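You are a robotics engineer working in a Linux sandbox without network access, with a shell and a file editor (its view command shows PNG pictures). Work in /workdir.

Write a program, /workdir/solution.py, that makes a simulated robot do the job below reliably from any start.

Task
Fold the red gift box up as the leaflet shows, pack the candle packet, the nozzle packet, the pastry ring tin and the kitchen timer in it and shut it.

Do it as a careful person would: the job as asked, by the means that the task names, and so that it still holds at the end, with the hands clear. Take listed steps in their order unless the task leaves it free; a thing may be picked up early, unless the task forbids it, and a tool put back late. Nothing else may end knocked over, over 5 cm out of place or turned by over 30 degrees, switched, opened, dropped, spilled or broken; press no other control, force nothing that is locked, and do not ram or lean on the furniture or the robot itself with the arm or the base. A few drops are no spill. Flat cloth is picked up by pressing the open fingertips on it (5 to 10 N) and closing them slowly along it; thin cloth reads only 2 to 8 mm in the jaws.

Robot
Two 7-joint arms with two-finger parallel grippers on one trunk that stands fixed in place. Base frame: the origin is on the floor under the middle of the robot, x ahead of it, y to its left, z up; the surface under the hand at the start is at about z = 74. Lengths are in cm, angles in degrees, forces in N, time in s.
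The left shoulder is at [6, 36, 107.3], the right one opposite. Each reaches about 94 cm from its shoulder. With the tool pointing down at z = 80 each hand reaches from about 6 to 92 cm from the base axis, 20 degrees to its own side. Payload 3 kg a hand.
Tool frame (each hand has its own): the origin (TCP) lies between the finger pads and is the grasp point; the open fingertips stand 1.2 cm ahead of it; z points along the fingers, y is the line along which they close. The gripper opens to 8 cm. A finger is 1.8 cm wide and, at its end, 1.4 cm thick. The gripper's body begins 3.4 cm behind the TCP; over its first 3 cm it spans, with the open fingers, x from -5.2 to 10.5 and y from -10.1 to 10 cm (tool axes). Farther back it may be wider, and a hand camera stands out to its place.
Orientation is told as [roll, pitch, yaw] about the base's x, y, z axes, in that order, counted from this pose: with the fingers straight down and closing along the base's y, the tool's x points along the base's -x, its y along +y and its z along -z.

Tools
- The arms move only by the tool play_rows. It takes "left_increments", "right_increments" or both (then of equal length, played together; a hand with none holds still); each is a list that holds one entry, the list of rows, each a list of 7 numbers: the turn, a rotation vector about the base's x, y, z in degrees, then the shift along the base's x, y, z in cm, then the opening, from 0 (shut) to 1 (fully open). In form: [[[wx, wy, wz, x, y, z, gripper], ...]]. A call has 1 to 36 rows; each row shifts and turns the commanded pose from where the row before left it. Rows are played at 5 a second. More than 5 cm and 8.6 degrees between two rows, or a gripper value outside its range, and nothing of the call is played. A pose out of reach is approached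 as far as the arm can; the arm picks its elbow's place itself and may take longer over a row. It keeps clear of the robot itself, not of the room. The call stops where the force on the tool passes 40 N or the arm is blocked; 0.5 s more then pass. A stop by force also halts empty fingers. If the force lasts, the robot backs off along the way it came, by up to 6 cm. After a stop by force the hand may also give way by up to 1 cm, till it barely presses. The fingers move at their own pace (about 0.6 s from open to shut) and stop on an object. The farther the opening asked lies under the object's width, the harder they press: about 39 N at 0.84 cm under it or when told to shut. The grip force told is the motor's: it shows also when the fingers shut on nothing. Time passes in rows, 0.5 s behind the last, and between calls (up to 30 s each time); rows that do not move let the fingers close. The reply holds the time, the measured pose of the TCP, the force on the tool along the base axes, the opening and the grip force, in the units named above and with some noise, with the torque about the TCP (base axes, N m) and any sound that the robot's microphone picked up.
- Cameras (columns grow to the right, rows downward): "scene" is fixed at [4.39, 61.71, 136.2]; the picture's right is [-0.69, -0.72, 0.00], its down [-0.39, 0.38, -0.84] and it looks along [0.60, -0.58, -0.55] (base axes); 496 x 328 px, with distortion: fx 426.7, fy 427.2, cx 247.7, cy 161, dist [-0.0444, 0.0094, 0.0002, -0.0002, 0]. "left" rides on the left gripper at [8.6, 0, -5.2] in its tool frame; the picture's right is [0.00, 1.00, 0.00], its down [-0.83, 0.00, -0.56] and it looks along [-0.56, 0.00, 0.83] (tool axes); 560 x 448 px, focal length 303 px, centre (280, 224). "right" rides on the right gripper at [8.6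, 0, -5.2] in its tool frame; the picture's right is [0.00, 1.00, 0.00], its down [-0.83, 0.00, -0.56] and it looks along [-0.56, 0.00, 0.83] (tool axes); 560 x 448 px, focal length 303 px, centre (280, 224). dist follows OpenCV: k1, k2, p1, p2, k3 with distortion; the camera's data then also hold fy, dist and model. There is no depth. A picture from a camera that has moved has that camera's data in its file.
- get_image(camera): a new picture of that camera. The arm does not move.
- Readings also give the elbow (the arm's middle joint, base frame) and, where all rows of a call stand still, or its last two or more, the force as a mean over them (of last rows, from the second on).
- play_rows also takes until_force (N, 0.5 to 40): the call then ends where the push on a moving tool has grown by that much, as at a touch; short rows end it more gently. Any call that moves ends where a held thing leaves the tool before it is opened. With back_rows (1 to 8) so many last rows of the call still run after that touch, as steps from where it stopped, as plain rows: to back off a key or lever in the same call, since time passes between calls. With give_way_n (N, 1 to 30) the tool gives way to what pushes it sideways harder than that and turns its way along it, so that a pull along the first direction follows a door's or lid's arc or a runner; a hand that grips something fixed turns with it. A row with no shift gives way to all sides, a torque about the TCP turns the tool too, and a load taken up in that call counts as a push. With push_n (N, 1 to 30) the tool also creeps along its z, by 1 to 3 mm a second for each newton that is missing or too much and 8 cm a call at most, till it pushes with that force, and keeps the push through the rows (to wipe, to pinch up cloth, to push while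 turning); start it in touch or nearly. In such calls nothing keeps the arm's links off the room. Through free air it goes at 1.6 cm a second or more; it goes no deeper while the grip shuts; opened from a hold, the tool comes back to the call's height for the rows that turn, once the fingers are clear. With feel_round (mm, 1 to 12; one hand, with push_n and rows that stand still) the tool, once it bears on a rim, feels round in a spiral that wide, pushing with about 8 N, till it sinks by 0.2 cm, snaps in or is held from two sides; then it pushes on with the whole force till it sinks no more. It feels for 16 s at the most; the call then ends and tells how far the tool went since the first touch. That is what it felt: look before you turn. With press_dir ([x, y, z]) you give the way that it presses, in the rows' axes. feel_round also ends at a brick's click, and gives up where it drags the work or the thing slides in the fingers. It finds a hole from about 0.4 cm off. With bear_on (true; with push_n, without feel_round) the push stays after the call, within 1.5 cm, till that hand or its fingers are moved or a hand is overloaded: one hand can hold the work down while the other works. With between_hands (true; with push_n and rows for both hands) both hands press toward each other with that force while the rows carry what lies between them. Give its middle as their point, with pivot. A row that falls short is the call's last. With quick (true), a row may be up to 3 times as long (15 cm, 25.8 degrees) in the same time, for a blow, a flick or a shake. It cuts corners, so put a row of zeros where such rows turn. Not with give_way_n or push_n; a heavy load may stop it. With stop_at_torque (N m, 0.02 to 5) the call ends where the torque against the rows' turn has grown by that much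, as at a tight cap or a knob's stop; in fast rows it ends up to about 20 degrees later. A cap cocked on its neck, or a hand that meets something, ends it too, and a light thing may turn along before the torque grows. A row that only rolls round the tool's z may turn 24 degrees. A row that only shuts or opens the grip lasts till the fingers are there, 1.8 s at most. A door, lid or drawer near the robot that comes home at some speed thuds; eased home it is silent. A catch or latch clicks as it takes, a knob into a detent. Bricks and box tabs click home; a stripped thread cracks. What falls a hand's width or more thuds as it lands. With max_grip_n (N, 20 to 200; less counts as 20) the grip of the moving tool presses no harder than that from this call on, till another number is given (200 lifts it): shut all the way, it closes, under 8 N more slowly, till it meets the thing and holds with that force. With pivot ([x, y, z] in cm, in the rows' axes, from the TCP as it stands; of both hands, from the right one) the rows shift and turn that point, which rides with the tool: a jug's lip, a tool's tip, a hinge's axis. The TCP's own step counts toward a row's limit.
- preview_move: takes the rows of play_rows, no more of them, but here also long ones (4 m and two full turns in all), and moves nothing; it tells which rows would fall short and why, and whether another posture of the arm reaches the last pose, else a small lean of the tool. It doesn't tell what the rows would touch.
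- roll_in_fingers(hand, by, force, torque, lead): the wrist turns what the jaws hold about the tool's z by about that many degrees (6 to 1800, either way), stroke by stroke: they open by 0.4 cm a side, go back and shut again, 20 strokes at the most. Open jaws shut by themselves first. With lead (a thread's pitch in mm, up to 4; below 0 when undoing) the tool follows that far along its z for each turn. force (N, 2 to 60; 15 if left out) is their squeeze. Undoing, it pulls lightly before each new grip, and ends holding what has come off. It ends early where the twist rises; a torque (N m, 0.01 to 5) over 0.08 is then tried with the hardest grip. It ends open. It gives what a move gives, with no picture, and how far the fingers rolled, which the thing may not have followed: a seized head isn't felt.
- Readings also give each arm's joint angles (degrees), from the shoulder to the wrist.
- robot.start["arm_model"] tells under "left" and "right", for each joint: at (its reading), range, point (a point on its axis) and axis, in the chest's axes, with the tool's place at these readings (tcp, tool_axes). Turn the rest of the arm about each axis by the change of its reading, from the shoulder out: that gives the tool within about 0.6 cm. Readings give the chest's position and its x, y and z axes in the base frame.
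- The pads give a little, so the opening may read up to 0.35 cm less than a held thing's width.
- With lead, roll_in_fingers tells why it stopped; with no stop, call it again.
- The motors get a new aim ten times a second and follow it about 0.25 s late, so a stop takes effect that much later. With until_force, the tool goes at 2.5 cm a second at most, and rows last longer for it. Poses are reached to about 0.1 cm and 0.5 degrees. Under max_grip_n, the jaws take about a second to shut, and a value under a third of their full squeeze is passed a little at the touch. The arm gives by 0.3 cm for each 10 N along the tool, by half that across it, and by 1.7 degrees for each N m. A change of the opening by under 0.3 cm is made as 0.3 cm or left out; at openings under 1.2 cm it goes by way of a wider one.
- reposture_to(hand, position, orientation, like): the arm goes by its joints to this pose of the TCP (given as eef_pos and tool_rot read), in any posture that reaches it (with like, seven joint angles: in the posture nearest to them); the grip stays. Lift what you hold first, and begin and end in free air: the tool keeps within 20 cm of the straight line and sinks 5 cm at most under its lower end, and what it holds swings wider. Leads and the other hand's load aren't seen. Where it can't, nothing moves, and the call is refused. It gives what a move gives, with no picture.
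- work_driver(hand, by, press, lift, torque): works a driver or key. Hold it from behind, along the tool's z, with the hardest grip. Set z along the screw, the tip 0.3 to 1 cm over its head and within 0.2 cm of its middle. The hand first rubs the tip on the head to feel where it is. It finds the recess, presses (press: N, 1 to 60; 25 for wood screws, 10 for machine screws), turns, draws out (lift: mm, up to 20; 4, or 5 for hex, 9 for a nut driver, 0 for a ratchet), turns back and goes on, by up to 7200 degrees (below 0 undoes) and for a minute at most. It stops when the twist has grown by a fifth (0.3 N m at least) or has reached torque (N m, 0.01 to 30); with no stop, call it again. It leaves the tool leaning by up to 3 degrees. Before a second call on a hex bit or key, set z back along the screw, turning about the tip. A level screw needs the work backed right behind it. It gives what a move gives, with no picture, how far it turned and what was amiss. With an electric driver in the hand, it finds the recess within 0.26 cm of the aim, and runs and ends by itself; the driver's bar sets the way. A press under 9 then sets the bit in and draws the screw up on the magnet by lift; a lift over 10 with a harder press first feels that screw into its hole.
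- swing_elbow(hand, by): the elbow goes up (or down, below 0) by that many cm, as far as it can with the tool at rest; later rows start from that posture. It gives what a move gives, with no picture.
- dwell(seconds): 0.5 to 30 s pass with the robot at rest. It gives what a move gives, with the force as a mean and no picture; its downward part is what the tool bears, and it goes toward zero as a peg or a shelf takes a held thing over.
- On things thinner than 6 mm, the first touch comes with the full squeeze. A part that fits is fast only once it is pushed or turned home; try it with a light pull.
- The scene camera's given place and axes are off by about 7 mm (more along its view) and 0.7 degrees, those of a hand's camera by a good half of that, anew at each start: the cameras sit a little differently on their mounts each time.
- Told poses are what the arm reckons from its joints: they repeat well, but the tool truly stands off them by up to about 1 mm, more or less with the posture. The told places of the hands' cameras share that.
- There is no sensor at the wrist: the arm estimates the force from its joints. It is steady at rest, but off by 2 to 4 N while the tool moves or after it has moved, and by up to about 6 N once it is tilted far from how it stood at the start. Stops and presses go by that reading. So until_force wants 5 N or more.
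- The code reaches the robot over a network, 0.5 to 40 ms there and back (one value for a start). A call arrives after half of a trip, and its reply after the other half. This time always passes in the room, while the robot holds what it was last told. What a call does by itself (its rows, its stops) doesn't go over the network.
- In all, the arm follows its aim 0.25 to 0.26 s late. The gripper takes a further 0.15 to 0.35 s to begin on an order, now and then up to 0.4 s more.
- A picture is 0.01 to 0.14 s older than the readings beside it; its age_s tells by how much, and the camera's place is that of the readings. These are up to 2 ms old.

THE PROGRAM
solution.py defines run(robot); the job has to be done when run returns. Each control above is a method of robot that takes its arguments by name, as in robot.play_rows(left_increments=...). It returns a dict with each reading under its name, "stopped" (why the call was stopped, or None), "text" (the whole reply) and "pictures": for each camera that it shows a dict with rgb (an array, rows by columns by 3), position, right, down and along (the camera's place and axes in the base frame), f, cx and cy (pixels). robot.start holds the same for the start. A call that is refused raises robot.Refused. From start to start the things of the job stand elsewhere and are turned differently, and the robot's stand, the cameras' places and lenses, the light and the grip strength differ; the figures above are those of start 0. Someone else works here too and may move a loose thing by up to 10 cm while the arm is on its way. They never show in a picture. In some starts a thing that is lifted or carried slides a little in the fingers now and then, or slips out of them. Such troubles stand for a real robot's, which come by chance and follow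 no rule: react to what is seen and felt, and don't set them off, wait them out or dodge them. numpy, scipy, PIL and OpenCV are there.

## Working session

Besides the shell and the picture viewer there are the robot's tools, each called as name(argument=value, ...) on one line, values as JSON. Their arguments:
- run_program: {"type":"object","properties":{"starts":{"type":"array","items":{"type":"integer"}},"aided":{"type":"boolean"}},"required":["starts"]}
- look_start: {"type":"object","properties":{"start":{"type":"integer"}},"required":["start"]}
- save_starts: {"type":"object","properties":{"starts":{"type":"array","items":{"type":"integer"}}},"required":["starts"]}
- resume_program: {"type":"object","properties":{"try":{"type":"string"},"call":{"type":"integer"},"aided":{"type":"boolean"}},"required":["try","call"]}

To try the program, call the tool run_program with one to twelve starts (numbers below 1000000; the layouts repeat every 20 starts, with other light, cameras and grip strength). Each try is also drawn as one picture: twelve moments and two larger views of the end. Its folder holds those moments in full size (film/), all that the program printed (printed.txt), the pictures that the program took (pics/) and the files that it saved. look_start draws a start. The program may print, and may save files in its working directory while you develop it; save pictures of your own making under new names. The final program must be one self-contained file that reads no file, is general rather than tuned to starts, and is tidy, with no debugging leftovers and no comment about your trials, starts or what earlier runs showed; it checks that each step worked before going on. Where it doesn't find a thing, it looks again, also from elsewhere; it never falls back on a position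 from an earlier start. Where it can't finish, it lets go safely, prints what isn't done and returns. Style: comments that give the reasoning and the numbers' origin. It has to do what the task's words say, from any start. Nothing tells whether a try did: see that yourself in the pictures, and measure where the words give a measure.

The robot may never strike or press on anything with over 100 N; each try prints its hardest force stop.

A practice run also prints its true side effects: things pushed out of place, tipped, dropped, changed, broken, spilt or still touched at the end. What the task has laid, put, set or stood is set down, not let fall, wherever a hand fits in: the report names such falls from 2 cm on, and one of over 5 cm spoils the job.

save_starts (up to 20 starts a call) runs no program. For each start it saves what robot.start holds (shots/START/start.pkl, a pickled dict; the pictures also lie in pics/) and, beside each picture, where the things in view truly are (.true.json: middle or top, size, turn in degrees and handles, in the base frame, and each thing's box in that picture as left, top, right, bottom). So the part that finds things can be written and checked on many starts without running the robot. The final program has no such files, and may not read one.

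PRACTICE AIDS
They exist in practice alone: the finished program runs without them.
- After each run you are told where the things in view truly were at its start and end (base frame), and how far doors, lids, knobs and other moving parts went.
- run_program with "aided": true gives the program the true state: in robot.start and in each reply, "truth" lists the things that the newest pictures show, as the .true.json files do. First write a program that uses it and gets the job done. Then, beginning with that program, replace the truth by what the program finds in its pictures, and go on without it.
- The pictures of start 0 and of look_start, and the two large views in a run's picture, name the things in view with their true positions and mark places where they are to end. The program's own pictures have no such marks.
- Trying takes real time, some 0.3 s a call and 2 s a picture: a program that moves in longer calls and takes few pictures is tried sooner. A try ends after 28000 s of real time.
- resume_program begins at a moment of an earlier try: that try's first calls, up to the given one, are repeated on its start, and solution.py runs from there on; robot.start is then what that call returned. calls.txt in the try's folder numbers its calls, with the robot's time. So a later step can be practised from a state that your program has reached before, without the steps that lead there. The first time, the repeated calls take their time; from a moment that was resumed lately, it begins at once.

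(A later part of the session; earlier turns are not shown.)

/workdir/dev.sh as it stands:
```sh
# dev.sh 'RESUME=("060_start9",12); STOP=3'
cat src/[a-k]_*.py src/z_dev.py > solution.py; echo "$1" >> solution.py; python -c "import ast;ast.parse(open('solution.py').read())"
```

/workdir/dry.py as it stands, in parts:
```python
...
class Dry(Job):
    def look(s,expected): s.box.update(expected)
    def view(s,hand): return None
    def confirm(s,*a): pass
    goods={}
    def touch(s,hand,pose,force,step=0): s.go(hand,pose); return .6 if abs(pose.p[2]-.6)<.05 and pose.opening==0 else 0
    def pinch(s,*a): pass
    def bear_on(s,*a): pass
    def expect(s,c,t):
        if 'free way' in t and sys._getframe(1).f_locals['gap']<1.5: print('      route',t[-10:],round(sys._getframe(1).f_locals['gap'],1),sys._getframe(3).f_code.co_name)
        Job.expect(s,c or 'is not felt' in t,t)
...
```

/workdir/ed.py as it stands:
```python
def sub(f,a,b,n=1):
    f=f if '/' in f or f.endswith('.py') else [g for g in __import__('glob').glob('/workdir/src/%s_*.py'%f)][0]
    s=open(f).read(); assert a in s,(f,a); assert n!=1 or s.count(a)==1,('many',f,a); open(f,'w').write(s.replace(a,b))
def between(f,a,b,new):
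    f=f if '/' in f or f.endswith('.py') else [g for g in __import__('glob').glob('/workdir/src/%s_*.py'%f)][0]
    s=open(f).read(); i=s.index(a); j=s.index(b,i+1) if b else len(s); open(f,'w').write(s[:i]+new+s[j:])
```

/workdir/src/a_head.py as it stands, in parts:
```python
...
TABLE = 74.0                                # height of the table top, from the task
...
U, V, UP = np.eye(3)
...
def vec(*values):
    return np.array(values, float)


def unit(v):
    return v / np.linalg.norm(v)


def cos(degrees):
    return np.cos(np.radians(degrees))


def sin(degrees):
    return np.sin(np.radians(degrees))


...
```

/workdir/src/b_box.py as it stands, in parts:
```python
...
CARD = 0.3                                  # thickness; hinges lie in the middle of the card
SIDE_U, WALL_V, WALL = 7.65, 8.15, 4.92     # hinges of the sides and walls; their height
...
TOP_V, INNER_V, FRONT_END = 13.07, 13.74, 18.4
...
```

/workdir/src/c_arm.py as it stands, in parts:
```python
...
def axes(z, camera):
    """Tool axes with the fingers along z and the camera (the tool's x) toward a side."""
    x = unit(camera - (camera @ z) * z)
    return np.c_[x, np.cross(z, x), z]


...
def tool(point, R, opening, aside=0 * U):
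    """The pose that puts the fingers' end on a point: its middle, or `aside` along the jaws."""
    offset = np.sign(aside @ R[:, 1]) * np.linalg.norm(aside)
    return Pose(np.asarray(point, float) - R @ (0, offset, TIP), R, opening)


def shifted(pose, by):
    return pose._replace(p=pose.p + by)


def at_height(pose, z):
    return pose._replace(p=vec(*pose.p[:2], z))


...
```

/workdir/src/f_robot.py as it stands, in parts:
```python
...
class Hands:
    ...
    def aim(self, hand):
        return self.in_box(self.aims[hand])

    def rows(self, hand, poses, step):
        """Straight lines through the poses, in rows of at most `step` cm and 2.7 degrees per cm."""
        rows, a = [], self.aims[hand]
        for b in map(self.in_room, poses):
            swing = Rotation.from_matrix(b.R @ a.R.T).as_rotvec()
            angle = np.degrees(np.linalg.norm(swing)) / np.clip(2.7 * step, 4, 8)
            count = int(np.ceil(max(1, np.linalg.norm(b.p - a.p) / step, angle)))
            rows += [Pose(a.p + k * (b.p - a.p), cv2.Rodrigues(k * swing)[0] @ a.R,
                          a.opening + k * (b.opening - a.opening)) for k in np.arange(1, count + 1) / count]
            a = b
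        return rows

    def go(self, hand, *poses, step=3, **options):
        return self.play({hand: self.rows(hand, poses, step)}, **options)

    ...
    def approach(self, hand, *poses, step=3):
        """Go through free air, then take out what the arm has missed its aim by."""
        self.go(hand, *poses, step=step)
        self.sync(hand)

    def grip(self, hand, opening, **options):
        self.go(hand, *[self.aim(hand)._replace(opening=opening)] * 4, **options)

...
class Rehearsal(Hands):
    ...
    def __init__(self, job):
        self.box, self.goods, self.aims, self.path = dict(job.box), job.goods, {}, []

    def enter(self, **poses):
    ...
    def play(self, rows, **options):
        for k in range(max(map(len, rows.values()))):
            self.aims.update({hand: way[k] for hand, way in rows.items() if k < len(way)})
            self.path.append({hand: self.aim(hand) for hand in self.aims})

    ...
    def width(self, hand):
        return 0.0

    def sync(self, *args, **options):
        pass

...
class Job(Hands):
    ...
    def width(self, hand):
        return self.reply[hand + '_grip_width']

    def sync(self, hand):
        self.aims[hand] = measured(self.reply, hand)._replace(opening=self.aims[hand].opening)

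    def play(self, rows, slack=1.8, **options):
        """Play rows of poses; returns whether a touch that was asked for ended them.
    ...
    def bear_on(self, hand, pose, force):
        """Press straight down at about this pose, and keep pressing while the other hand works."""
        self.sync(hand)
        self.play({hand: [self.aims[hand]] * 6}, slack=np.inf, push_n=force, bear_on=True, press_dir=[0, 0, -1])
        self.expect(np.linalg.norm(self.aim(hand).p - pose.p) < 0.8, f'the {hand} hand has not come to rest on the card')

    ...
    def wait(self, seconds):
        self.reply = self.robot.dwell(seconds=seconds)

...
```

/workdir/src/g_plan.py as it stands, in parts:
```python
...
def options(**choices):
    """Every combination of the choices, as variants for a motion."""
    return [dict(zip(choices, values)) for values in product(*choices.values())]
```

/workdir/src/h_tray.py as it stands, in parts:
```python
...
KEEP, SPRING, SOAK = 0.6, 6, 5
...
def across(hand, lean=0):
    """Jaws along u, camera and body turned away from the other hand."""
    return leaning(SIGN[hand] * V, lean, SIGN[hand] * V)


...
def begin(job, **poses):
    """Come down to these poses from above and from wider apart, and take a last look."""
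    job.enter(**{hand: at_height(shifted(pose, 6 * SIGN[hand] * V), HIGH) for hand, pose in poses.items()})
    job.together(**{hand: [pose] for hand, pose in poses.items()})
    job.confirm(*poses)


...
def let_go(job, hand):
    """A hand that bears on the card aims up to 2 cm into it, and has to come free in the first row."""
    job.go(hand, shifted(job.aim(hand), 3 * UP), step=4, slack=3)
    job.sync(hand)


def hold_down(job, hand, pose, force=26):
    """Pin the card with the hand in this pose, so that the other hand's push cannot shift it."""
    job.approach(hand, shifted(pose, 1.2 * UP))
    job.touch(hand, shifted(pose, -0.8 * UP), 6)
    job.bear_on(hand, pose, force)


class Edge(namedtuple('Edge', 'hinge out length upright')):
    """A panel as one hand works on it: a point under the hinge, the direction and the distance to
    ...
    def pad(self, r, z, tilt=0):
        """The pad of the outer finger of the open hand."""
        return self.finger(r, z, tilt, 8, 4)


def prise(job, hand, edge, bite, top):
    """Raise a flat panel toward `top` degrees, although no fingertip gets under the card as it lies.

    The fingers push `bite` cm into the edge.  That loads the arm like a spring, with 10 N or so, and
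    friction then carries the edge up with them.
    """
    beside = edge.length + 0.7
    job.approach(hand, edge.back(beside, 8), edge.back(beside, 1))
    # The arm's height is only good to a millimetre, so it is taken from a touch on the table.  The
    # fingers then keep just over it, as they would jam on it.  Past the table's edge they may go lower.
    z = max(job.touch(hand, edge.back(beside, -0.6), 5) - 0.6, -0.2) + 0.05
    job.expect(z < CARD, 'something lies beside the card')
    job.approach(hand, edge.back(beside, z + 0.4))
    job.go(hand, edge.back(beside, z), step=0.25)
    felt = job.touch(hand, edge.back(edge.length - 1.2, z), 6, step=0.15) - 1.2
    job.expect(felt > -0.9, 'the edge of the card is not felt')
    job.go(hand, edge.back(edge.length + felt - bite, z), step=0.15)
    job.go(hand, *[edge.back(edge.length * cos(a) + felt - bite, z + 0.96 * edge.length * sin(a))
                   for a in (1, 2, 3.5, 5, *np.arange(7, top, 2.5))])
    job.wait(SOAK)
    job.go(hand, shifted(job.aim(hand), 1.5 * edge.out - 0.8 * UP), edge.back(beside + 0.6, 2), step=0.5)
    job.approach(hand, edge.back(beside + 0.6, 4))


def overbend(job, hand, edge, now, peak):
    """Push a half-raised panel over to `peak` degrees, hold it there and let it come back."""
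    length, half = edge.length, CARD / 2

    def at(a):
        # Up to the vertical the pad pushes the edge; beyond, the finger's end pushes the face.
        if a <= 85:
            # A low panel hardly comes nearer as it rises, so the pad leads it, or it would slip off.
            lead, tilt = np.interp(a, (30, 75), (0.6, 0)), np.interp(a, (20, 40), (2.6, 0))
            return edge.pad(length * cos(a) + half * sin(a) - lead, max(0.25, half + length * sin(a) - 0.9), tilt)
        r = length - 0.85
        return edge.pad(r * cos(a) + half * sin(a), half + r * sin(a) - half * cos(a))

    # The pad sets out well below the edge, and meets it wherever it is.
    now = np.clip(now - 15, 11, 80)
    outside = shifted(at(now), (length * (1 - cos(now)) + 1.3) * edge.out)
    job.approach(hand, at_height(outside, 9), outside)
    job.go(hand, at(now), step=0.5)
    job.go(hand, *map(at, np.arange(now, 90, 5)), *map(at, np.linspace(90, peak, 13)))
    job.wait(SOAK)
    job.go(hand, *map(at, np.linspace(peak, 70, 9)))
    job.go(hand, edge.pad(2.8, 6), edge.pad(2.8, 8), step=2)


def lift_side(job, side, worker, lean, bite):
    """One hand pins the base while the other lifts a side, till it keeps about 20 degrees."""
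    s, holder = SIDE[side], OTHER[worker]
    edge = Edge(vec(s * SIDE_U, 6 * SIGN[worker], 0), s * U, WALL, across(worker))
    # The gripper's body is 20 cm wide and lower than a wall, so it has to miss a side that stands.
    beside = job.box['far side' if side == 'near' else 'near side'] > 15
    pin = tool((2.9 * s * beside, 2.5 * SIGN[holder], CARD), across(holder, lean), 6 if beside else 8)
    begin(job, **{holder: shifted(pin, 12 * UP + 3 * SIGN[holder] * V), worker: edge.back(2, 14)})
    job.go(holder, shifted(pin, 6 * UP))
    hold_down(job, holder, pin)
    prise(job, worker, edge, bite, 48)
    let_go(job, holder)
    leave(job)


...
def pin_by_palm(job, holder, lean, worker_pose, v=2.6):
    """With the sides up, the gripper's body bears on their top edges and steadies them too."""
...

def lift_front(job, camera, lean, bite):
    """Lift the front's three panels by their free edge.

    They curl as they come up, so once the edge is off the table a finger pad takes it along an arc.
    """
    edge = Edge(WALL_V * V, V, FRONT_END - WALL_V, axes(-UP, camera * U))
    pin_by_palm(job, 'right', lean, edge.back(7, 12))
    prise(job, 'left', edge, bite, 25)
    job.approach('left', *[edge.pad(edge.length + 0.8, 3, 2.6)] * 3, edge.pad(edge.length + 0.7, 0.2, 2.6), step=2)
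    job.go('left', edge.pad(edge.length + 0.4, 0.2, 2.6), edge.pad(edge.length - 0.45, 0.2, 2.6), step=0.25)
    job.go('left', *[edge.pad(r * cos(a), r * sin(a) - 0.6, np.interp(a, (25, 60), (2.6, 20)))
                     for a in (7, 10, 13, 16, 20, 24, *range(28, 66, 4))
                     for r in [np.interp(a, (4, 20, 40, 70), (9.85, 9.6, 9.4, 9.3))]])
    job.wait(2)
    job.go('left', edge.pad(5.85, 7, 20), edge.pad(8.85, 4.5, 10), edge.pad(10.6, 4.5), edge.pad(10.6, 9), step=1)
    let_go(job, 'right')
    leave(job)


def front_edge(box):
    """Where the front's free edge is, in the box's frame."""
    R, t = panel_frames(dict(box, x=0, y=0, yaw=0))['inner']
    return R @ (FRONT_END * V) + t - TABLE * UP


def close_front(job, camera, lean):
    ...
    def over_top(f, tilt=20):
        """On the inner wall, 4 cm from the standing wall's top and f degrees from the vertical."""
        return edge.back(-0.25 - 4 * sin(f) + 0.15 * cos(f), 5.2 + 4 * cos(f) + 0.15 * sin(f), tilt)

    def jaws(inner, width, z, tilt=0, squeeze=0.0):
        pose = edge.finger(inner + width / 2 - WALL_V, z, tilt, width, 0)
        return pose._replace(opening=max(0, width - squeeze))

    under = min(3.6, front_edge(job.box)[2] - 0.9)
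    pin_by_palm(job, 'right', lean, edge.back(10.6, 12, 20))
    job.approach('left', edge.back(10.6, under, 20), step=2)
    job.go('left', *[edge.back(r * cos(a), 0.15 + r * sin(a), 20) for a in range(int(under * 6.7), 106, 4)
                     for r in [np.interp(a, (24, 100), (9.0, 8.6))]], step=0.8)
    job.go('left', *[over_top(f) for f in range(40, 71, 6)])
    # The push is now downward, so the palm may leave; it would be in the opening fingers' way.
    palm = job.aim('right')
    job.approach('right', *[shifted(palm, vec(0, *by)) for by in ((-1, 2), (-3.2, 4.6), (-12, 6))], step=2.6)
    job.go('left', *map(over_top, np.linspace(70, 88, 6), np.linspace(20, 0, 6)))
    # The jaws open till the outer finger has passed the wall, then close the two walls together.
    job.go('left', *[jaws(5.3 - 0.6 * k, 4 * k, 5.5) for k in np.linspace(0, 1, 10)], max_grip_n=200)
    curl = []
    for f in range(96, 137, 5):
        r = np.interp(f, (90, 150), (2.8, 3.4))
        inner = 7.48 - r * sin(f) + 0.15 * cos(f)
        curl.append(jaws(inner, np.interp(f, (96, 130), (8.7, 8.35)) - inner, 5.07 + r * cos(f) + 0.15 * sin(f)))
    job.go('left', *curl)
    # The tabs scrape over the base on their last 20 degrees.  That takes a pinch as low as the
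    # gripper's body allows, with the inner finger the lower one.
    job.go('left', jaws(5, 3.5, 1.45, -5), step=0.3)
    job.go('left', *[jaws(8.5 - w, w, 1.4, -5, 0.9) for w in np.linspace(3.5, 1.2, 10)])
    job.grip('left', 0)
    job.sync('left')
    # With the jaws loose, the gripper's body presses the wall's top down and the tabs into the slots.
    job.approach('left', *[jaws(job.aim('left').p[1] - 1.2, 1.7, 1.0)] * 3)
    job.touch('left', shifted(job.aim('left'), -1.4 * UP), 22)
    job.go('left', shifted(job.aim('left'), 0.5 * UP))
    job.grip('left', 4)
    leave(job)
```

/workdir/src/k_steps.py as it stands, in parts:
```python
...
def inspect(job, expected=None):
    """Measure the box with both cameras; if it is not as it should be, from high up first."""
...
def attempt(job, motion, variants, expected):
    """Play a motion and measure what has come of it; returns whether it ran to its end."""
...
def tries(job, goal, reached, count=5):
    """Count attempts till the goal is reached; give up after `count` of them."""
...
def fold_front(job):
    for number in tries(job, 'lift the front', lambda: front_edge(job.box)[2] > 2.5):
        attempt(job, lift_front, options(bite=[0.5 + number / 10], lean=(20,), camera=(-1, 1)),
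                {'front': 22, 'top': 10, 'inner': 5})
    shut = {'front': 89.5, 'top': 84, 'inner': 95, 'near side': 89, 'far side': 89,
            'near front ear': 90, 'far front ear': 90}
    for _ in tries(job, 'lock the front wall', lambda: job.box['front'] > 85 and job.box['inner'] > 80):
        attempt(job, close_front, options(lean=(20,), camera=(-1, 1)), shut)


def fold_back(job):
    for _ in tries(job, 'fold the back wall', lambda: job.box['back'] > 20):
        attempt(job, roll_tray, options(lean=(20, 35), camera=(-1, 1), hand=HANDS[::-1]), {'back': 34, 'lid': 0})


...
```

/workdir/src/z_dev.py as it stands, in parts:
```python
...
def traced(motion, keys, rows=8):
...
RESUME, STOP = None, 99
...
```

```bash
cd /workdir && grep -v "^    #" runs/072_start0/log.txt | cut -c1-150 | tail -24; echo; awk '/close_front  score/{c++} c==1' runs/072_start0/log.txt | cut -c1-200 | head -24
```

```text
#188 t294 fold_ears  score 4.0 [ 59.9 -14.2  15. ] worker=right peaks={'far': 154, 'near': 154} lean=20 tilt=0 
  #213 inspect q0.99 err [-0.16 -0.05  0.  ] NS=86.7/86.7 FS=81.7/82.0 NBE=82.4/87.2 FBE=82.2/82.9
       FBE 84.0
       NBE 90.0
#213 t343 fold_ears  score 4.0 [ 59.9 -14.2  15. ] worker=left peaks={'far': 145, 'near': 145} lean=20 tilt=0 
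  #238 inspect q0.99 err [-0.09  0.   -0.02] NS=87.1/87.0 FS=78.8/79.0 NFE=76.6/81.2 FFE=75.8/76.0
       FFE 77.0
       NFE 82.0
== #238 fold and lock the front wall
#238 t393 lift_front  score 4.0 [ 59.9 -14.3  15. ] bite=0.5 lean=20 camera=-1 
  #272 inspect q0.99 err [-0.15 -0.01 -0.41] fr=1.5/0.5 to=-5.6/2.6 in=8.7/0.1
#272 t449 lift_front  score 4.0 [ 60.  -14.4  14.6] bite=0.6 lean=20 camera=-1 
  #306 inspect q0.99 err [-0.12 -0.02 -0.55] fr=21.8/19.2 to=8.4/13.1 in=3.7/3.7
#306 t507 close_front  score 4.0 [ 60.  -14.6  14.5] lean=20 camera=1 
  #339 inspect q0.94 err [-0.13 -0.02  0.04] fr=52.5/51.3 to=70.4/53.7 in=91.7/60.9 NS=86.9/86.9 FS=85.2/85.5 NFE=90.1/84.8 FFE=90.0/83.8 NBE=90.0/86.
#339 t562 close_front  score 4.0 [ 60.3 -15.   14. ] lean=20 camera=-1 
   #359 stopped in row 9 (left hand): the force on the tool passed its limit at 44 N (the readings are from after the stop); the commanded pose is now
close_front broken off: stopped in row 9 (left hand): the force on the tool passed its limit at 44 N (the readings are from after the stop); the comma
  #371 inspect q0.95 err [-0.11 -0.13  0.19] fr=51.4/51.3 to=55.5/50.2 in=89.0/61.2 NS=86.6/86.9 FS=85.7/85.5 NFE=90.2/84.8 FFE=90.1/83.8 NBE=90.0/86.
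#371 t612 close_front  score 4.0 [ 59.1 -11.2  12.2] lean=20 camera=-1 
   #389 stopped in row 9 (left hand): the force on the tool passed its limit at 45 N (the readings are from after the stop); the commanded pose is now
close_front broken off: stopped in row 9 (left hand): the force on the tool passed its limit at 45 N (the readings are from after the stop); the comma
  #401 inspect q0.96 err [-0.08 -0.12 -0.37] fr=51.5/51.3 to=45.2/50.4 in=86.5/61.2 NS=87.0/86.9 FS=85.2/85.5 NFE=90.2/84.8 FFE=90.2/83.8 NBE=90.1/86.
FAILED could not lock the front wall

#306 t507 close_front  score 4.0 [ 60.  -14.6  14.5] lean=20 camera=1 
    #315 NS=87 FS=74 fr=19 to=13 in=4 [60.1 -14.6 15.0]  R(-0.22 -2.52 7.16|-1 2 2)
    #316 NS=87 FS=74 fr=19 to=13 in=4 [60.1 -14.6 15.0]  R(-0.20 -2.54 2.37|0 1 2)
    #317 NS=87 FS=74 fr=19 to=13 in=4 [60.1 -14.6 15.0]  R(-0.12 -2.51 1.16|1 0 2)
    #318 NS=90 FS=73 fr=18 to=13 in=4 [60.1 -14.6 15.0]  R(0.02 -2.56 0.97|-1 2 23)
    #319 NS=90 FS=73 fr=18 to=13 in=4 [60.1 -14.6 15.0] L(4.99 20.09 3.07|-2 0 -2) R(0.03 -2.56 0.97|-1 2 23)
    #320 NS=90 FS=72 fr=90 to=24 in=10 [60.1 -14.6 14.0] L(4.88 7.45 8.09|-3 1 1) R(0.11 -2.58 0.97|1 2 22)
    #321 NS=89 FS=74 fr=92 to=48 in=17 [60.1 -14.6 14.0] L(4.93 5.72 6.49|-3 8 4) R(0.04 -2.62 0.99|-1 1 22)
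    #322  FS=76 fr=90 to=52 in=16 [60.2 -14.9 14.0] L(4.92 5.78 6.38|-1 2 1) R(-0.07 -14.22 6.11|-2 0 -0)
    #323  FS=84 fr=90 to=68 in=16 [60.2 -14.9 14.0] L(4.89 5.55 5.78|-2 -1 2) R(-0.04 -14.26 6.12|-2 0 1)
    #324  FS=86 fr=88 to=75 in=14 [60.3 -15.7 14.0] L(4.92 7.73 5.62|-3 -2 1) R(0.06 -13.47 6.11|-2 0 1)
    #325  FS=90 fr=89 to=97 in=37 [60.1 -15.0 15.0] L(5.10 6.85 3.05|-2 -1 3) R(-0.16 -14.19 6.11|-2 0 1)
    #326  FS=90 fr=89 to=97 in=52 [60.1 -14.8 15.0] L(5.10 6.79 1.58|-4 2 0) R(-0.21 -14.39 6.10|-2 0 1)
    #327  FS=89 fr=90 to=72 in=108 [60.0 -14.8 14.0] L(4.99 7.91 1.52|-2 0 1) R(0.13 -14.42 6.11|-2 0 1)
    #328  FS=89 fr=90 to=72 in=108 [60.0 -14.8 14.0] L(4.98 7.91 1.52|-3 1 1) R(0.13 -14.42 6.11|-2 0 1)
    #329  FS=88 fr=90 to=70 in=108 [60.1 -15.0 14.0] L(4.98 7.84 0.81|-2 1 -2) R(0.09 -14.19 6.11|1 0 1)
    #330  FS=88 fr=89 to=74 in=97 [60.1 -14.9 14.0] L(4.92 7.59 0.76|-1 1 -2) R(0.06 -14.29 6.11|-1 0 2)
    #331  FS=88 fr=89 to=74 in=97 [60.0 -14.7 15.0] L(5.06 7.42 1.29|-3 -0 -2) R(-0.14 -14.51 6.10|-1 -0 2)
    #332  FS=88 fr=87 to=69 in=80 [59.9 -14.2 15.0] L(5.03 6.90 1.32|-3 -1 -2) R(-0.18 -15.02 6.11|-1 0 2)
  #339 inspect q0.94 err [-0.13 -0.02  0.04] fr=52.5/51.3 to=70.4/53.7 in=91.7/60.9 NS=86.9/86.9 FS=85.2/85.5 NFE=90.1/84.8 FFE=90.0/83.8 NBE=90.0/86.5
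```

```bash
cd /workdir && awk '/lift_side  score/{c++} c>=1&&c<=2' runs/072_start11/log.txt | cut -c1-130 | head -34;  awk '/lift_front  score/{c++} c>=1&&c<=2' runs/072_start11/log.txt | cut -c1-150 | sed 's/NS=.. FS=.. //' | head -50
```

```text
#19 t21 lift_side  score 3.3 [ 55.  -35.5  10.4] bite=0.5 side=near lean=22 worker=right 
    #28 NS=-0 FS=-0 [55.1 -35.5 11.0] L(-0.05 2.54 6.31|1 -1 0) 
    #29 NS=-0 FS=-0 [55.1 -35.5 11.0] L(-0.06 2.51 1.56|-1 -1 -1) 
    #30 NS=0 FS=0 [55.2 -35.5 11.0] L(-0.08 2.50 0.69|0 1 1) 
    #31 NS=0 FS=0 [55.4 -35.7 11.0] L(-0.08 2.50 0.65|-5 9 27) 
    #32 NS=0 FS=0 [55.4 -35.7 11.0] L(-0.06 2.48 0.65|-4 7 25) R(-15.07 -5.53 1.11|0 1 0)
    #33 NS=0 FS=0 [55.4 -35.8 11.0] L(-0.04 2.58 0.65|-4 7 25) R(-15.09 -5.49 0.10|0 0 1)
    #34 NS=0 FS=0 [55.4 -35.8 11.0] L(-0.04 2.58 0.65|-4 6 25) R(-15.06 -5.52 0.48|-1 -0 0)
    #35 NS=0 FS=0 [55.4 -35.8 11.0] L(-0.04 2.57 0.65|-4 7 25) R(-15.02 -5.41 0.20|-1 -0 1)
    #36 NS=0 FS=0 [55.5 -35.8 11.0] L(-0.09 2.57 0.62|-2 4 24) R(-13.95 -5.41 0.25|-1 -1 -0)
    #37 NS=-0 FS=0 [55.6 -35.8 11.0] L(-0.11 2.58 0.63|0 3 25) R(-13.85 -5.48 0.21|-10 -1 4)
    #38 NS=8 FS=0 [55.7 -35.7 12.0] L(-0.08 2.52 0.62|0 5 26) R(-12.24 -5.36 3.57|-1 0 -1)
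    #39 NS=8 FS=0 [55.7 -35.7 12.0] L(-0.07 2.50 0.62|0 4 26) R(-12.24 -5.37 3.57|-1 0 -0)
    #40 NS=8 FS=0 [55.7 -35.7 12.0] L(-0.07 2.49 0.62|0 4 26) R(-16.02 -5.26 1.94|2 0 1)
    #41 NS=8 FS=0 [55.7 -35.7 12.0] L(-0.07 2.49 0.62|0 3 26) R(-16.02 -5.28 3.92|1 -0 -1)
    #42 NS=8 FS=0 [55.7 -35.7 12.0] L(-0.54 2.83 1.62|0 -1 -1) R(-16.02 -5.28 3.92|-0 0 0)
  #48 inspect q0.99 err [-0.18  0.1  -0.58] NS=6.3/7.7
#48 t69 lift_side  score 4.0 [ 55.5 -35.6  11.4] bite=0.6 side=near lean=22 worker=right 
    #55 NS=8 FS=0 [55.7 -35.7 12.0] L(-0.21 2.61 6.34|1 -1 -0) 
    #56 NS=8 FS=0 [55.7 -35.7 12.0] L(-0.10 2.66 1.45|2 -1 -1) 
    #57 NS=8 FS=0 [55.7 -35.7 12.0] L(-0.11 2.59 0.69|2 -1 -0) 
    #58 NS=8 FS=0 [55.9 -35.9 12.0] L(-0.13 2.64 0.64|-3 8 26) 
    #59 NS=8 FS=0 [55.9 -35.9 12.0] L(-0.12 2.63 0.64|-3 8 26) R(-15.08 -5.46 1.00|-0 -1 0)
    #60 NS=8 FS=0 [55.9 -35.9 12.0] L(-0.12 2.61 0.64|-3 7 26) R(-15.09 -5.50 0.06|-1 1 2)
    #61 NS=8 FS=0 [55.9 -35.9 12.0] L(-0.12 2.61 0.64|-3 7 26) R(-14.97 -5.41 0.46|-1 1 -1)
    #62 NS=8 FS=0 [55.9 -35.9 12.0] L(-0.12 2.61 0.64|-3 7 26) R(-15.07 -5.49 0.16|-1 1 0)
    #63 NS=8 FS=0 [56.0 -35.9 12.0] L(-0.15 2.57 0.64|-1 4 25) R(-13.89 -5.49 0.16|-1 0 0)
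    #64 NS=7 FS=0 [56.1 -35.9 12.0] L(-0.14 2.58 0.65|1 4 25) R(-13.65 -5.56 0.10|-9 -4 1)
    #65 NS=54 FS=0 [56.1 -35.9 12.0] L(-0.13 2.58 0.65|1 3 25) R(-11.93 -5.56 3.43|-6 -2 -2)
    #66 NS=54 FS=0 [56.1 -35.9 12.0] L(-0.12 2.58 0.65|2 3 25) R(-11.91 -5.55 3.45|-6 -2 -2)
    #67 NS=29 FS=0 [56.1 -35.9 12.0] L(-0.12 2.57 0.65|1 3 26) R(-15.83 -5.37 2.01|2 1 0)
    #68 NS=29 FS=0 [56.1 -35.9 12.0] L(-0.12 2.57 0.65|1 3 25) R(-15.81 -5.45 4.04|-1 -1 -1)
    #69 NS=29 FS=0 [56.1 -35.9 12.0] L(-0.52 2.93 1.67|1 -1 -1) R(-15.77 -5.45 3.99|-0 -1 0)
  #75 inspect q1.00 err [-0.16  0.05 -0.01] NS=29.2/28.8
#238 t394 lift_front  score 4.0 [ 46.7 -34.4  29.7] bite=0.5 lean=20 camera=-1 
    #246 fr=0 to=-0 in=0 [46.8 -34.4 30.0]  R(-0.05 -2.50 7.19|-0 1 1)
    #247 fr=0 to=-0 in=0 [46.8 -34.4 30.0]  R(-0.09 -2.49 2.37|1 0 2)
    #248 fr=0 to=-0 in=0 [46.8 -34.4 30.0]  R(-0.04 -2.54 1.14|-0 0 2)
    #249 fr=0 to=-0 in=0 [46.8 -34.4 30.0]  R(0.05 -2.61 1.07|0 1 20)
    #250 fr=0 to=-0 in=0 [46.8 -34.4 30.0] L(-0.07 20.71 1.04|-0 -0 -1) R(0.16 -2.60 1.06|1 2 23)
    #251 fr=0 to=-0 in=0 [46.8 -34.4 30.0] L(0.03 20.63 0.06|-1 -1 -2) R(0.16 -2.61 1.06|0 1 22)
    #252 fr=0 to=-0 in=0 [46.8 -34.4 30.0] L(-0.03 20.57 0.50|0 -1 -1) R(0.16 -2.61 1.06|0 1 23)
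    #253 fr=0 to=-0 in=0 [46.8 -34.4 30.0] L(-0.04 20.54 0.12|0 -0 -1) R(0.16 -2.61 1.06|1 1 23)
    #254 fr=0 to=-0 in=0 [46.8 -34.4 30.0] L(-0.09 19.77 0.10|1 1 -2) R(0.16 -2.61 1.06|1 1 23)
    #255 fr=0 to=-0 in=0 [46.9 -34.5 30.0] L(-0.06 19.71 0.08|-0 12 2) R(0.10 -2.58 1.07|0 -1 22)
    #256 fr=11 to=13 in=12 [46.9 -34.6 30.0] L(0.01 18.73 4.16|-1 5 -0) R(0.16 -2.53 1.08|0 -2 22)
    #257 fr=11 to=13 in=12 [46.9 -34.6 30.0] L(0.02 18.71 4.17|-1 5 -0) R(0.15 -2.55 1.08|-0 -2 22)
    #258 fr=0 to=-0 in=-0 [46.9 -34.6 30.0] L(0.10 21.26 1.95|0 0 -2) R(0.16 -2.54 1.07|0 -2 23)
    #259 fr=0 to=-0 in=-0 [46.9 -34.6 30.0] L(0.10 21.28 3.99|0 -0 -1) R(0.16 -2.54 1.07|1 -2 22)
    #260 fr=0 to=-0 in=-0 [46.9 -34.6 30.0] L(-0.09 15.43 0.39|1 1 -1) R(0.17 -2.54 1.07|-0 -1 23)
    #261 fr=0 to=-0 in=-0 [46.9 -34.6 30.0] L(0.00 14.46 0.30|2 5 -1) R(0.17 -2.54 1.07|1 -2 22)
    #262 fr=0 to=10 in=0 [46.9 -34.6 30.0]  R(0.16 -2.56 1.07|0 -2 22)
    #263 fr=0 to=10 in=0 [46.9 -34.6 30.0]  R(0.16 -2.55 1.07|0 -2 23)
    #264 fr=0 to=10 in=0 [46.9 -34.6 30.0] L(-0.01 15.06 8.96|-0 -0 -1) R(0.17 -2.54 1.07|0 -2 22)
    #265 fr=0 to=10 in=0 [46.9 -34.6 30.0] L(0.03 15.00 8.96|-0 -0 -1) R(-0.05 -2.25 3.26|1 -1 0)
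  #272 inspect q1.00 err [-0.12  0.06 -0.43] fr=1.4/0.0 to=11.1/10.1 in=-2.0/0.2
#272 t452 lift_front  score 4.0 [ 46.8 -34.5  29.6] bite=0.6 lean=20 camera=-1 
    #280 fr=0 to=10 in=0 [46.9 -34.6 30.0]  R(-0.09 -2.52 7.17|-1 -0 1)
    #281 fr=0 to=10 in=0 [46.9 -34.6 30.0]  R(-0.10 -2.46 2.32|0 -0 2)
    #282 fr=0 to=10 in=0 [46.9 -34.6 30.0]  R(-0.08 -2.51 1.14|-1 -0 1)
    #283 fr=0 to=10 in=0 [46.9 -34.6 30.0]  R(0.11 -2.58 1.06|0 0 22)
    #284 fr=0 to=10 in=0 [46.9 -34.6 30.0] L(-0.00 20.67 1.13|0 -0 -1) R(0.12 -2.58 1.06|1 1 22)
    #285 fr=0 to=10 in=0 [46.9 -34.6 30.0] L(0.08 20.70 0.07|-1 -0 -1) R(0.12 -2.58 1.06|1 0 22)
    #286 fr=0 to=10 in=0 [46.9 -34.6 30.0] L(0.04 20.58 0.44|-0 0 -1) R(0.12 -2.58 1.06|1 0 22)
    #287 fr=0 to=10 in=0 [46.9 -34.6 30.0] L(0.05 20.58 0.24|0 0 -1) R(0.12 -2.58 1.06|1 0 22)
    #288 fr=-0 to=9 in=1 [46.9 -34.6 30.0] L(0.03 19.66 0.08|1 2 -0) R(0.12 -2.61 1.05|0 -1 22)
    #289 fr=-0 to=10 in=1 [47.0 -34.7 29.0] L(-0.26 19.49 0.16|0 12 1) R(0.14 -2.54 1.04|1 -4 21)
    #290 fr=14 to=24 in=8 [47.0 -34.7 29.0] L(-0.27 18.25 4.34|-1 -1 -2) R(0.15 -2.56 1.04|0 -3 22)
    #291 fr=13 to=24 in=8 [47.0 -34.7 29.0] L(-0.26 18.21 4.34|-1 0 -1) R(0.15 -2.56 1.04|0 -3 22)
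    #292 fr=0 to=12 in=2 [47.0 -34.7 29.0] L(-0.29 21.30 2.09|-1 -2 -1) R(0.14 -2.54 1.04|0 -3 22)
    #293 fr=0 to=12 in=2 [47.0 -34.7 29.0] L(-0.31 21.30 4.06|1 -1 -0) R(0.14 -2.54 1.04|1 -3 21)
    #294 fr=0 to=12 in=2 [46.9 -34.7 29.0] L(-0.14 15.31 0.46|0 -1 0) R(0.24 -2.58 1.04|1 -3 21)
    #295 fr=-0 to=11 in=2 [46.9 -34.7 29.0] L(-0.22 14.30 0.30|1 3 1) R(0.24 -2.58 1.04|1 -3 22)
    #296 fr=43 to=30 in=12 [46.9 -34.7 29.0]  R(0.14 -2.59 1.06|1 -2 23)
    #297 fr=43 to=30 in=12 [46.9 -34.7 29.0]  R(0.14 -2.59 1.06|1 -2 23)
    #298 fr=19 to=13 in=3 [46.9 -34.7 29.0] L(-0.24 15.00 8.96|0 -1 -2) R(0.14 -2.59 1.06|1 -2 22)
    #299 fr=19 to=13 in=3 [46.9 -34.7 29.0] L(-0.21 14.95 8.99|0 -1 -0) R(-0.05 -2.45 3.17|1 -1 -0)
  #306 inspect q0.99 err [-0.08  0.05  0.28] fr=18.4/18.7 to=14.5/13.1 in=2.3/3.0
#306 t511 close_front  score 4.0 [ 46.8 -34.7  29.3] lean=20 camera=1 
    #314 fr=19 to=13 in=3 [46.9 -34.7 29.0]  R(-0.09 -2.50 7.15|-1 -0 1)
    #315 fr=19 to=13 in=3 [46.9 -34.7 29.0]  R(-0.09 -2.48 2.33|-1 -0 1)
    #316 fr=19 to=13 in=3 [46.9 -34.7 29.0]  R(0.01 -2.52 1.17|-1 0 2)
    #317 fr=18 to=13 in=3 [46.9 -34.7 29.0]  R(0.13 -2.60 1.01|-0 1 21)
    #318 fr=17 to=13 in=3 [46.9 -34.7 29.0] L(4.82 20.27 3.10|0 -2 0) R(0.14 -2.60 1.01|-0 2 21)
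```

```bash
cd /workdir && cat > /tmp/e2.py <<'E'
from ed import *
between('h','def prise(','def overbend(','''def prise(job, hand, edge, bite, way):
    """Take a flat panel's edge along (r, z) points, although no fingertip gets under the card as it lies.

    The fingers push `bite` cm into the edge.  That loads the arm like a spring, with 10 N or so, and
    friction then carries the edge up with them.
    """
    beside = edge.length + 0.7
    job.approach(hand, edge.back(beside, 8), edge.back(beside, 1))
    # The arm's height is only good to a millimetre, so it is taken from a touch on the table.
    # Past the table's edge there is none, and the fingers may go lower.
    z = max(job.touch(hand, edge.back(beside, -0.6), 5) - 0.6, -0.2)
    job.expect(z < 0.25, 'something lies beside the card')
    # Fingers that slide on the table jam, so they feel for the edge just over it and sink again there.
    job.go(hand, edge.back(beside, z + 0.09))
    off = job.touch(hand, edge.back(edge.length - 1.2, z + 0.09), 6, step=0.15) - 1.2
    job.expect(off > -0.9, 'the edge of the card is not felt')
    job.approach(hand, edge.back(edge.length + off + 0.15, z + 0.15))
    z += job.touch(hand, edge.back(edge.length + off + 0.15, z - 0.3), 5, step=0.1) - 0.3
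    job.go(hand, edge.back(edge.length + off - bite, z), step=0.15)
    job.go(hand, *[edge.back(r + off - bite, z + 0.95 * height) for r, height in way])
    job.wait(SOAK)
    job.go(hand, shifted(job.aim(hand), 1.5 * edge.out - 0.8 * UP), edge.back(beside + 0.6, 2), step=0.5)
    job.approach(hand, edge.back(beside + 0.6, 4))


''')
sub('h','prise(job, worker, edge, bite, 48)','prise(job, worker, edge, bite, [(WALL * cos(a), WALL * sin(a)) for a in (1, 2, 3.5, 5, *np.arange(7, 48, 2.5))])')
between('h','def lift_front(',"    job.approach('left', *[edge.pad(edge.length + 0.8",'''def lift_front(job, camera, lean, bite):
    """Lift the front's three panels by their free edge.

    They curl as they come up, most at the wall's top, and only a crease bent past 20 degrees keeps
    anything.  Once the edge stays off the table, a finger pad takes it along a wider arc.
    """
    edge = Edge(WALL_V * V, V, FRONT_END - WALL_V, axes(-UP, camera * U))
    curls = [dict(job.box, front=a, top=1.6 * a, inner=a) for a in (0.2, 0.4, 0.7, *np.arange(1, 18, 0.7))]
    pin_by_palm(job, 'right', lean, edge.back(7, 12))
    prise(job, 'left', edge, bite, [front_edge(curl)[1:] - (WALL_V, CARD / 2) for curl in curls])
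''')
between('h',"    under = min(3.6","    curl = []",'''    if front_edge(job.box)[1] > 9.5:
        under = np.clip(front_edge(job.box)[2] - 0.9, 1.2, 3.6)
        pin_by_palm(job, 'right', lean, edge.back(10.6, 12, 20))
        job.approach('left', edge.back(10.6, under, 20))
        job.go('left', *[edge.back(r * cos(a), 0.15 + r * sin(a), 20) for a in range(int(under * 6.7), 106, 4)
                         for r in [np.interp(a, (24, 100), (9.0, 8.6))]], step=0.8)
        job.go('left', *[over_top(f) for f in range(40, 71, 6)])
        # The push is now downward, so the palm may leave; it would be in the opening fingers' way.
        palm = job.aim('right')
        job.approach('right', *[shifted(palm, vec(0, *by)) for by in ((-1, 2), (-3.2, 4.6), (-12, 6))], step=2.6)
        job.go('left', *map(over_top, np.linspace(70, 88, 6), np.linspace(20, 0, 6)))
        # The jaws open till the outer finger has passed the wall.
        job.go('left', *[jaws(5.3 - 0.6 * k, 4 * k, 5.5) for k in np.linspace(0, 1, 10)], max_grip_n=200)
    else:
        # A front that has been folded before leans out by 40 degrees, with the inner wall about level.
        # The outer finger stands it up again, and the inner one comes in over the inner wall.
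        pin = tool((0, -16.2, CARD), across('right', lean), 8)
        begin(job, right=shifted(pin, 12 * UP), left=jaws(4.6, 8, 13, 15))
        hold_down(job, 'right', pin)
        job.approach('left', jaws(4.6, 8, 4.2, 15))
        job.go('left', jaws(0.6, 8, 5.4, 15), step=0.4, max_grip_n=200)
        job.go('left', *[jaws(8.55 - w, w, 4.4 + w / 8, 15) for w in np.linspace(8, 4, 8)])
        let_go(job, 'right')
''')
between('h',"    job.grip('left', 0)\n    job.sync('left')","    job.grip('left', 4)",'''    for force in (22, 28, 34):
        job.grip('left', 0)
        job.sync('left')
        # The pinch pushes the tabs into the mouths of their slots as it loosens by the least step
        # that the jaws can make.  Then the gripper's body presses the wall's top down till they click.
        pinched = job.aim('left')
        job.go('left', shifted(pinched, -0.65 * UP), step=0.25)
        job.grip('left', max(job.width('left') + 0.33, 1.3))
        job.sync('left')
        job.touch('left', shifted(job.aim('left'), -1.6 * UP), force)
        job.go('left', at_height(job.aim('left'), pinched.p[2]), step=0.5)
        if job.clicks >= 2:
            break
''')
between('k',"    shut = {'front': 89.5","def fold_back",'''    shut = {'front': 89.5, 'top': 89, 'inner': 90, 'near side': 89, 'far side': 89,
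            'near front ear': 90, 'far front ear': 90}
    # Each tab clicks as it goes home, and a wall that is not locked springs back to 50 degrees.
    for _ in tries(job, 'lock the front wall', lambda: job.clicks >= 2 and job.box['front'] > 75):
        attempt(job, close_front, options(lean=(20,), camera=(-1, 1)), shut)
    # A locked wall is square, whereas pictures tell its three angles apart poorly.
    job.box.update(shut)
    inspect(job)


''')
sub('f','''        """Straight lines through the poses, in rows of at most `step` cm and 2.7 degrees per cm."""
        rows, a = [], self.aims[hand]
        for b in map(self.in_room, poses):
''','''        """Straight lines through the poses, in rows of at most `step` cm and 2.7 degrees per cm.

        A stop comes 0.25 s late, in which the push on the table grows by 33 N for each cm.  So a hand
        that is low enough to meet anything sinks by no more than 1.1 cm a row, which keeps it under 90 N.
        """
        rows, a = [], self.aims[hand]
        for b in map(self.in_room, poses):
            sink = (a.p[2] - b.p[2]) / 1.1 if b.p[2] < TABLE + 12 else 0
''')
sub('f','np.linalg.norm(b.p - a.p) / step, angle)))','np.linalg.norm(b.p - a.p) / step, angle, sink)))')
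sub('f','''        self.play({hand: [self.aims[hand]] * 6}, slack=np.inf, push_n=force, bear_on=True, press_dir=[0, 0, -1])
''','''        # Under load the hand gives 2 mm away from its shoulder, which would drag the card along.
        back = 0.2 * unit((self.arms[hand].shoulder - self.aims[hand].p) * (1, 1, 0))
        self.play({hand: [shifted(self.aims[hand], k * back) for k in (0.3, 0.6, 0.8, 0.9, 1, 1)]},
                  slack=np.inf, push_n=force, bear_on=True, press_dir=[0, 0, -1])
''')
sub('f',"        self.box, self.goods, self.aims, self.path = dict(job.box), job.goods, {}, []","        self.box, self.goods, self.aims, self.path = dict(job.box), job.goods, {}, []\n        self.clicks = 2")
sub('dry.py',"    goods={}\n","    goods={}\n    clicks=property(lambda s:2,lambda s,v:None)\n")
E
PYTHONPATH=. python /tmp/e2.py && timeout 550 python dry.py 0 2>&1 | tail -12 | cut -c1-150
cat > ex/x3.py <<'E'
COUNT=3; STOP=4; RESUME=("072_start0",339)
close_front=traced(close_front,('far side','front','top','inner'),36)
E
sh dev.sh "$(cat ex/x3.py)"; ls runs/072_start0/*.pkl | tr '\n' ' '
```

```text
== layout 0 [ 69.3 -14.2  -0.2] edge 45.0
  lift_side    n=1 score 0.0 None None 0.3s
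  lift_side    n=132 score 4.0 [ 60. -14.  15.] {'bite': 0, 'side': 'far', 'lean': 22, 'worker': 'left'} 2.3s
  slide_box    n=1 score 4.0 [ 69.3 -14.2  -0.2] {'lean': 0, 'camera': 1, 'hand': 'left'} 0.1s
  twist_tab    n=1 score 0.0 None None 0.3s
  twist_tab    n=206 score 4.0 [ 60. -14. -15.] {'name': 'far wing', 'lean': 64, 'camera': -1, 'holder_camera': -1} 10.4s
  slide_box    n=1 score 4.0 [ 60. -14.  15.] {'lean': 0, 'camera': 1, 'hand': 'right'} 0.0s
calls 394 time 908
cpu 27 [0, 0, 0, 0, 0, 0, 0, 0]
runs/072_start0/goods.pkl runs/072_start0/looks.pkl runs/072_start0/room.pkl runs/072_start0/state0.pkl runs/072_start0/state118.pkl runs/072_start0/state165.pkl runs/072_start0/state188.pkl runs/072_start0/state19.pkl runs/072_start0/state213.pkl runs/072_start0/state238.pkl runs/072_start0/state272.pkl runs/072_start0/state306.pkl runs/072_start0/state339.pkl runs/072_start0/state371.pkl runs/072_start0/state46.pkl runs/072_start0/state74.pkl runs/072_start0/state96.pkl 
```

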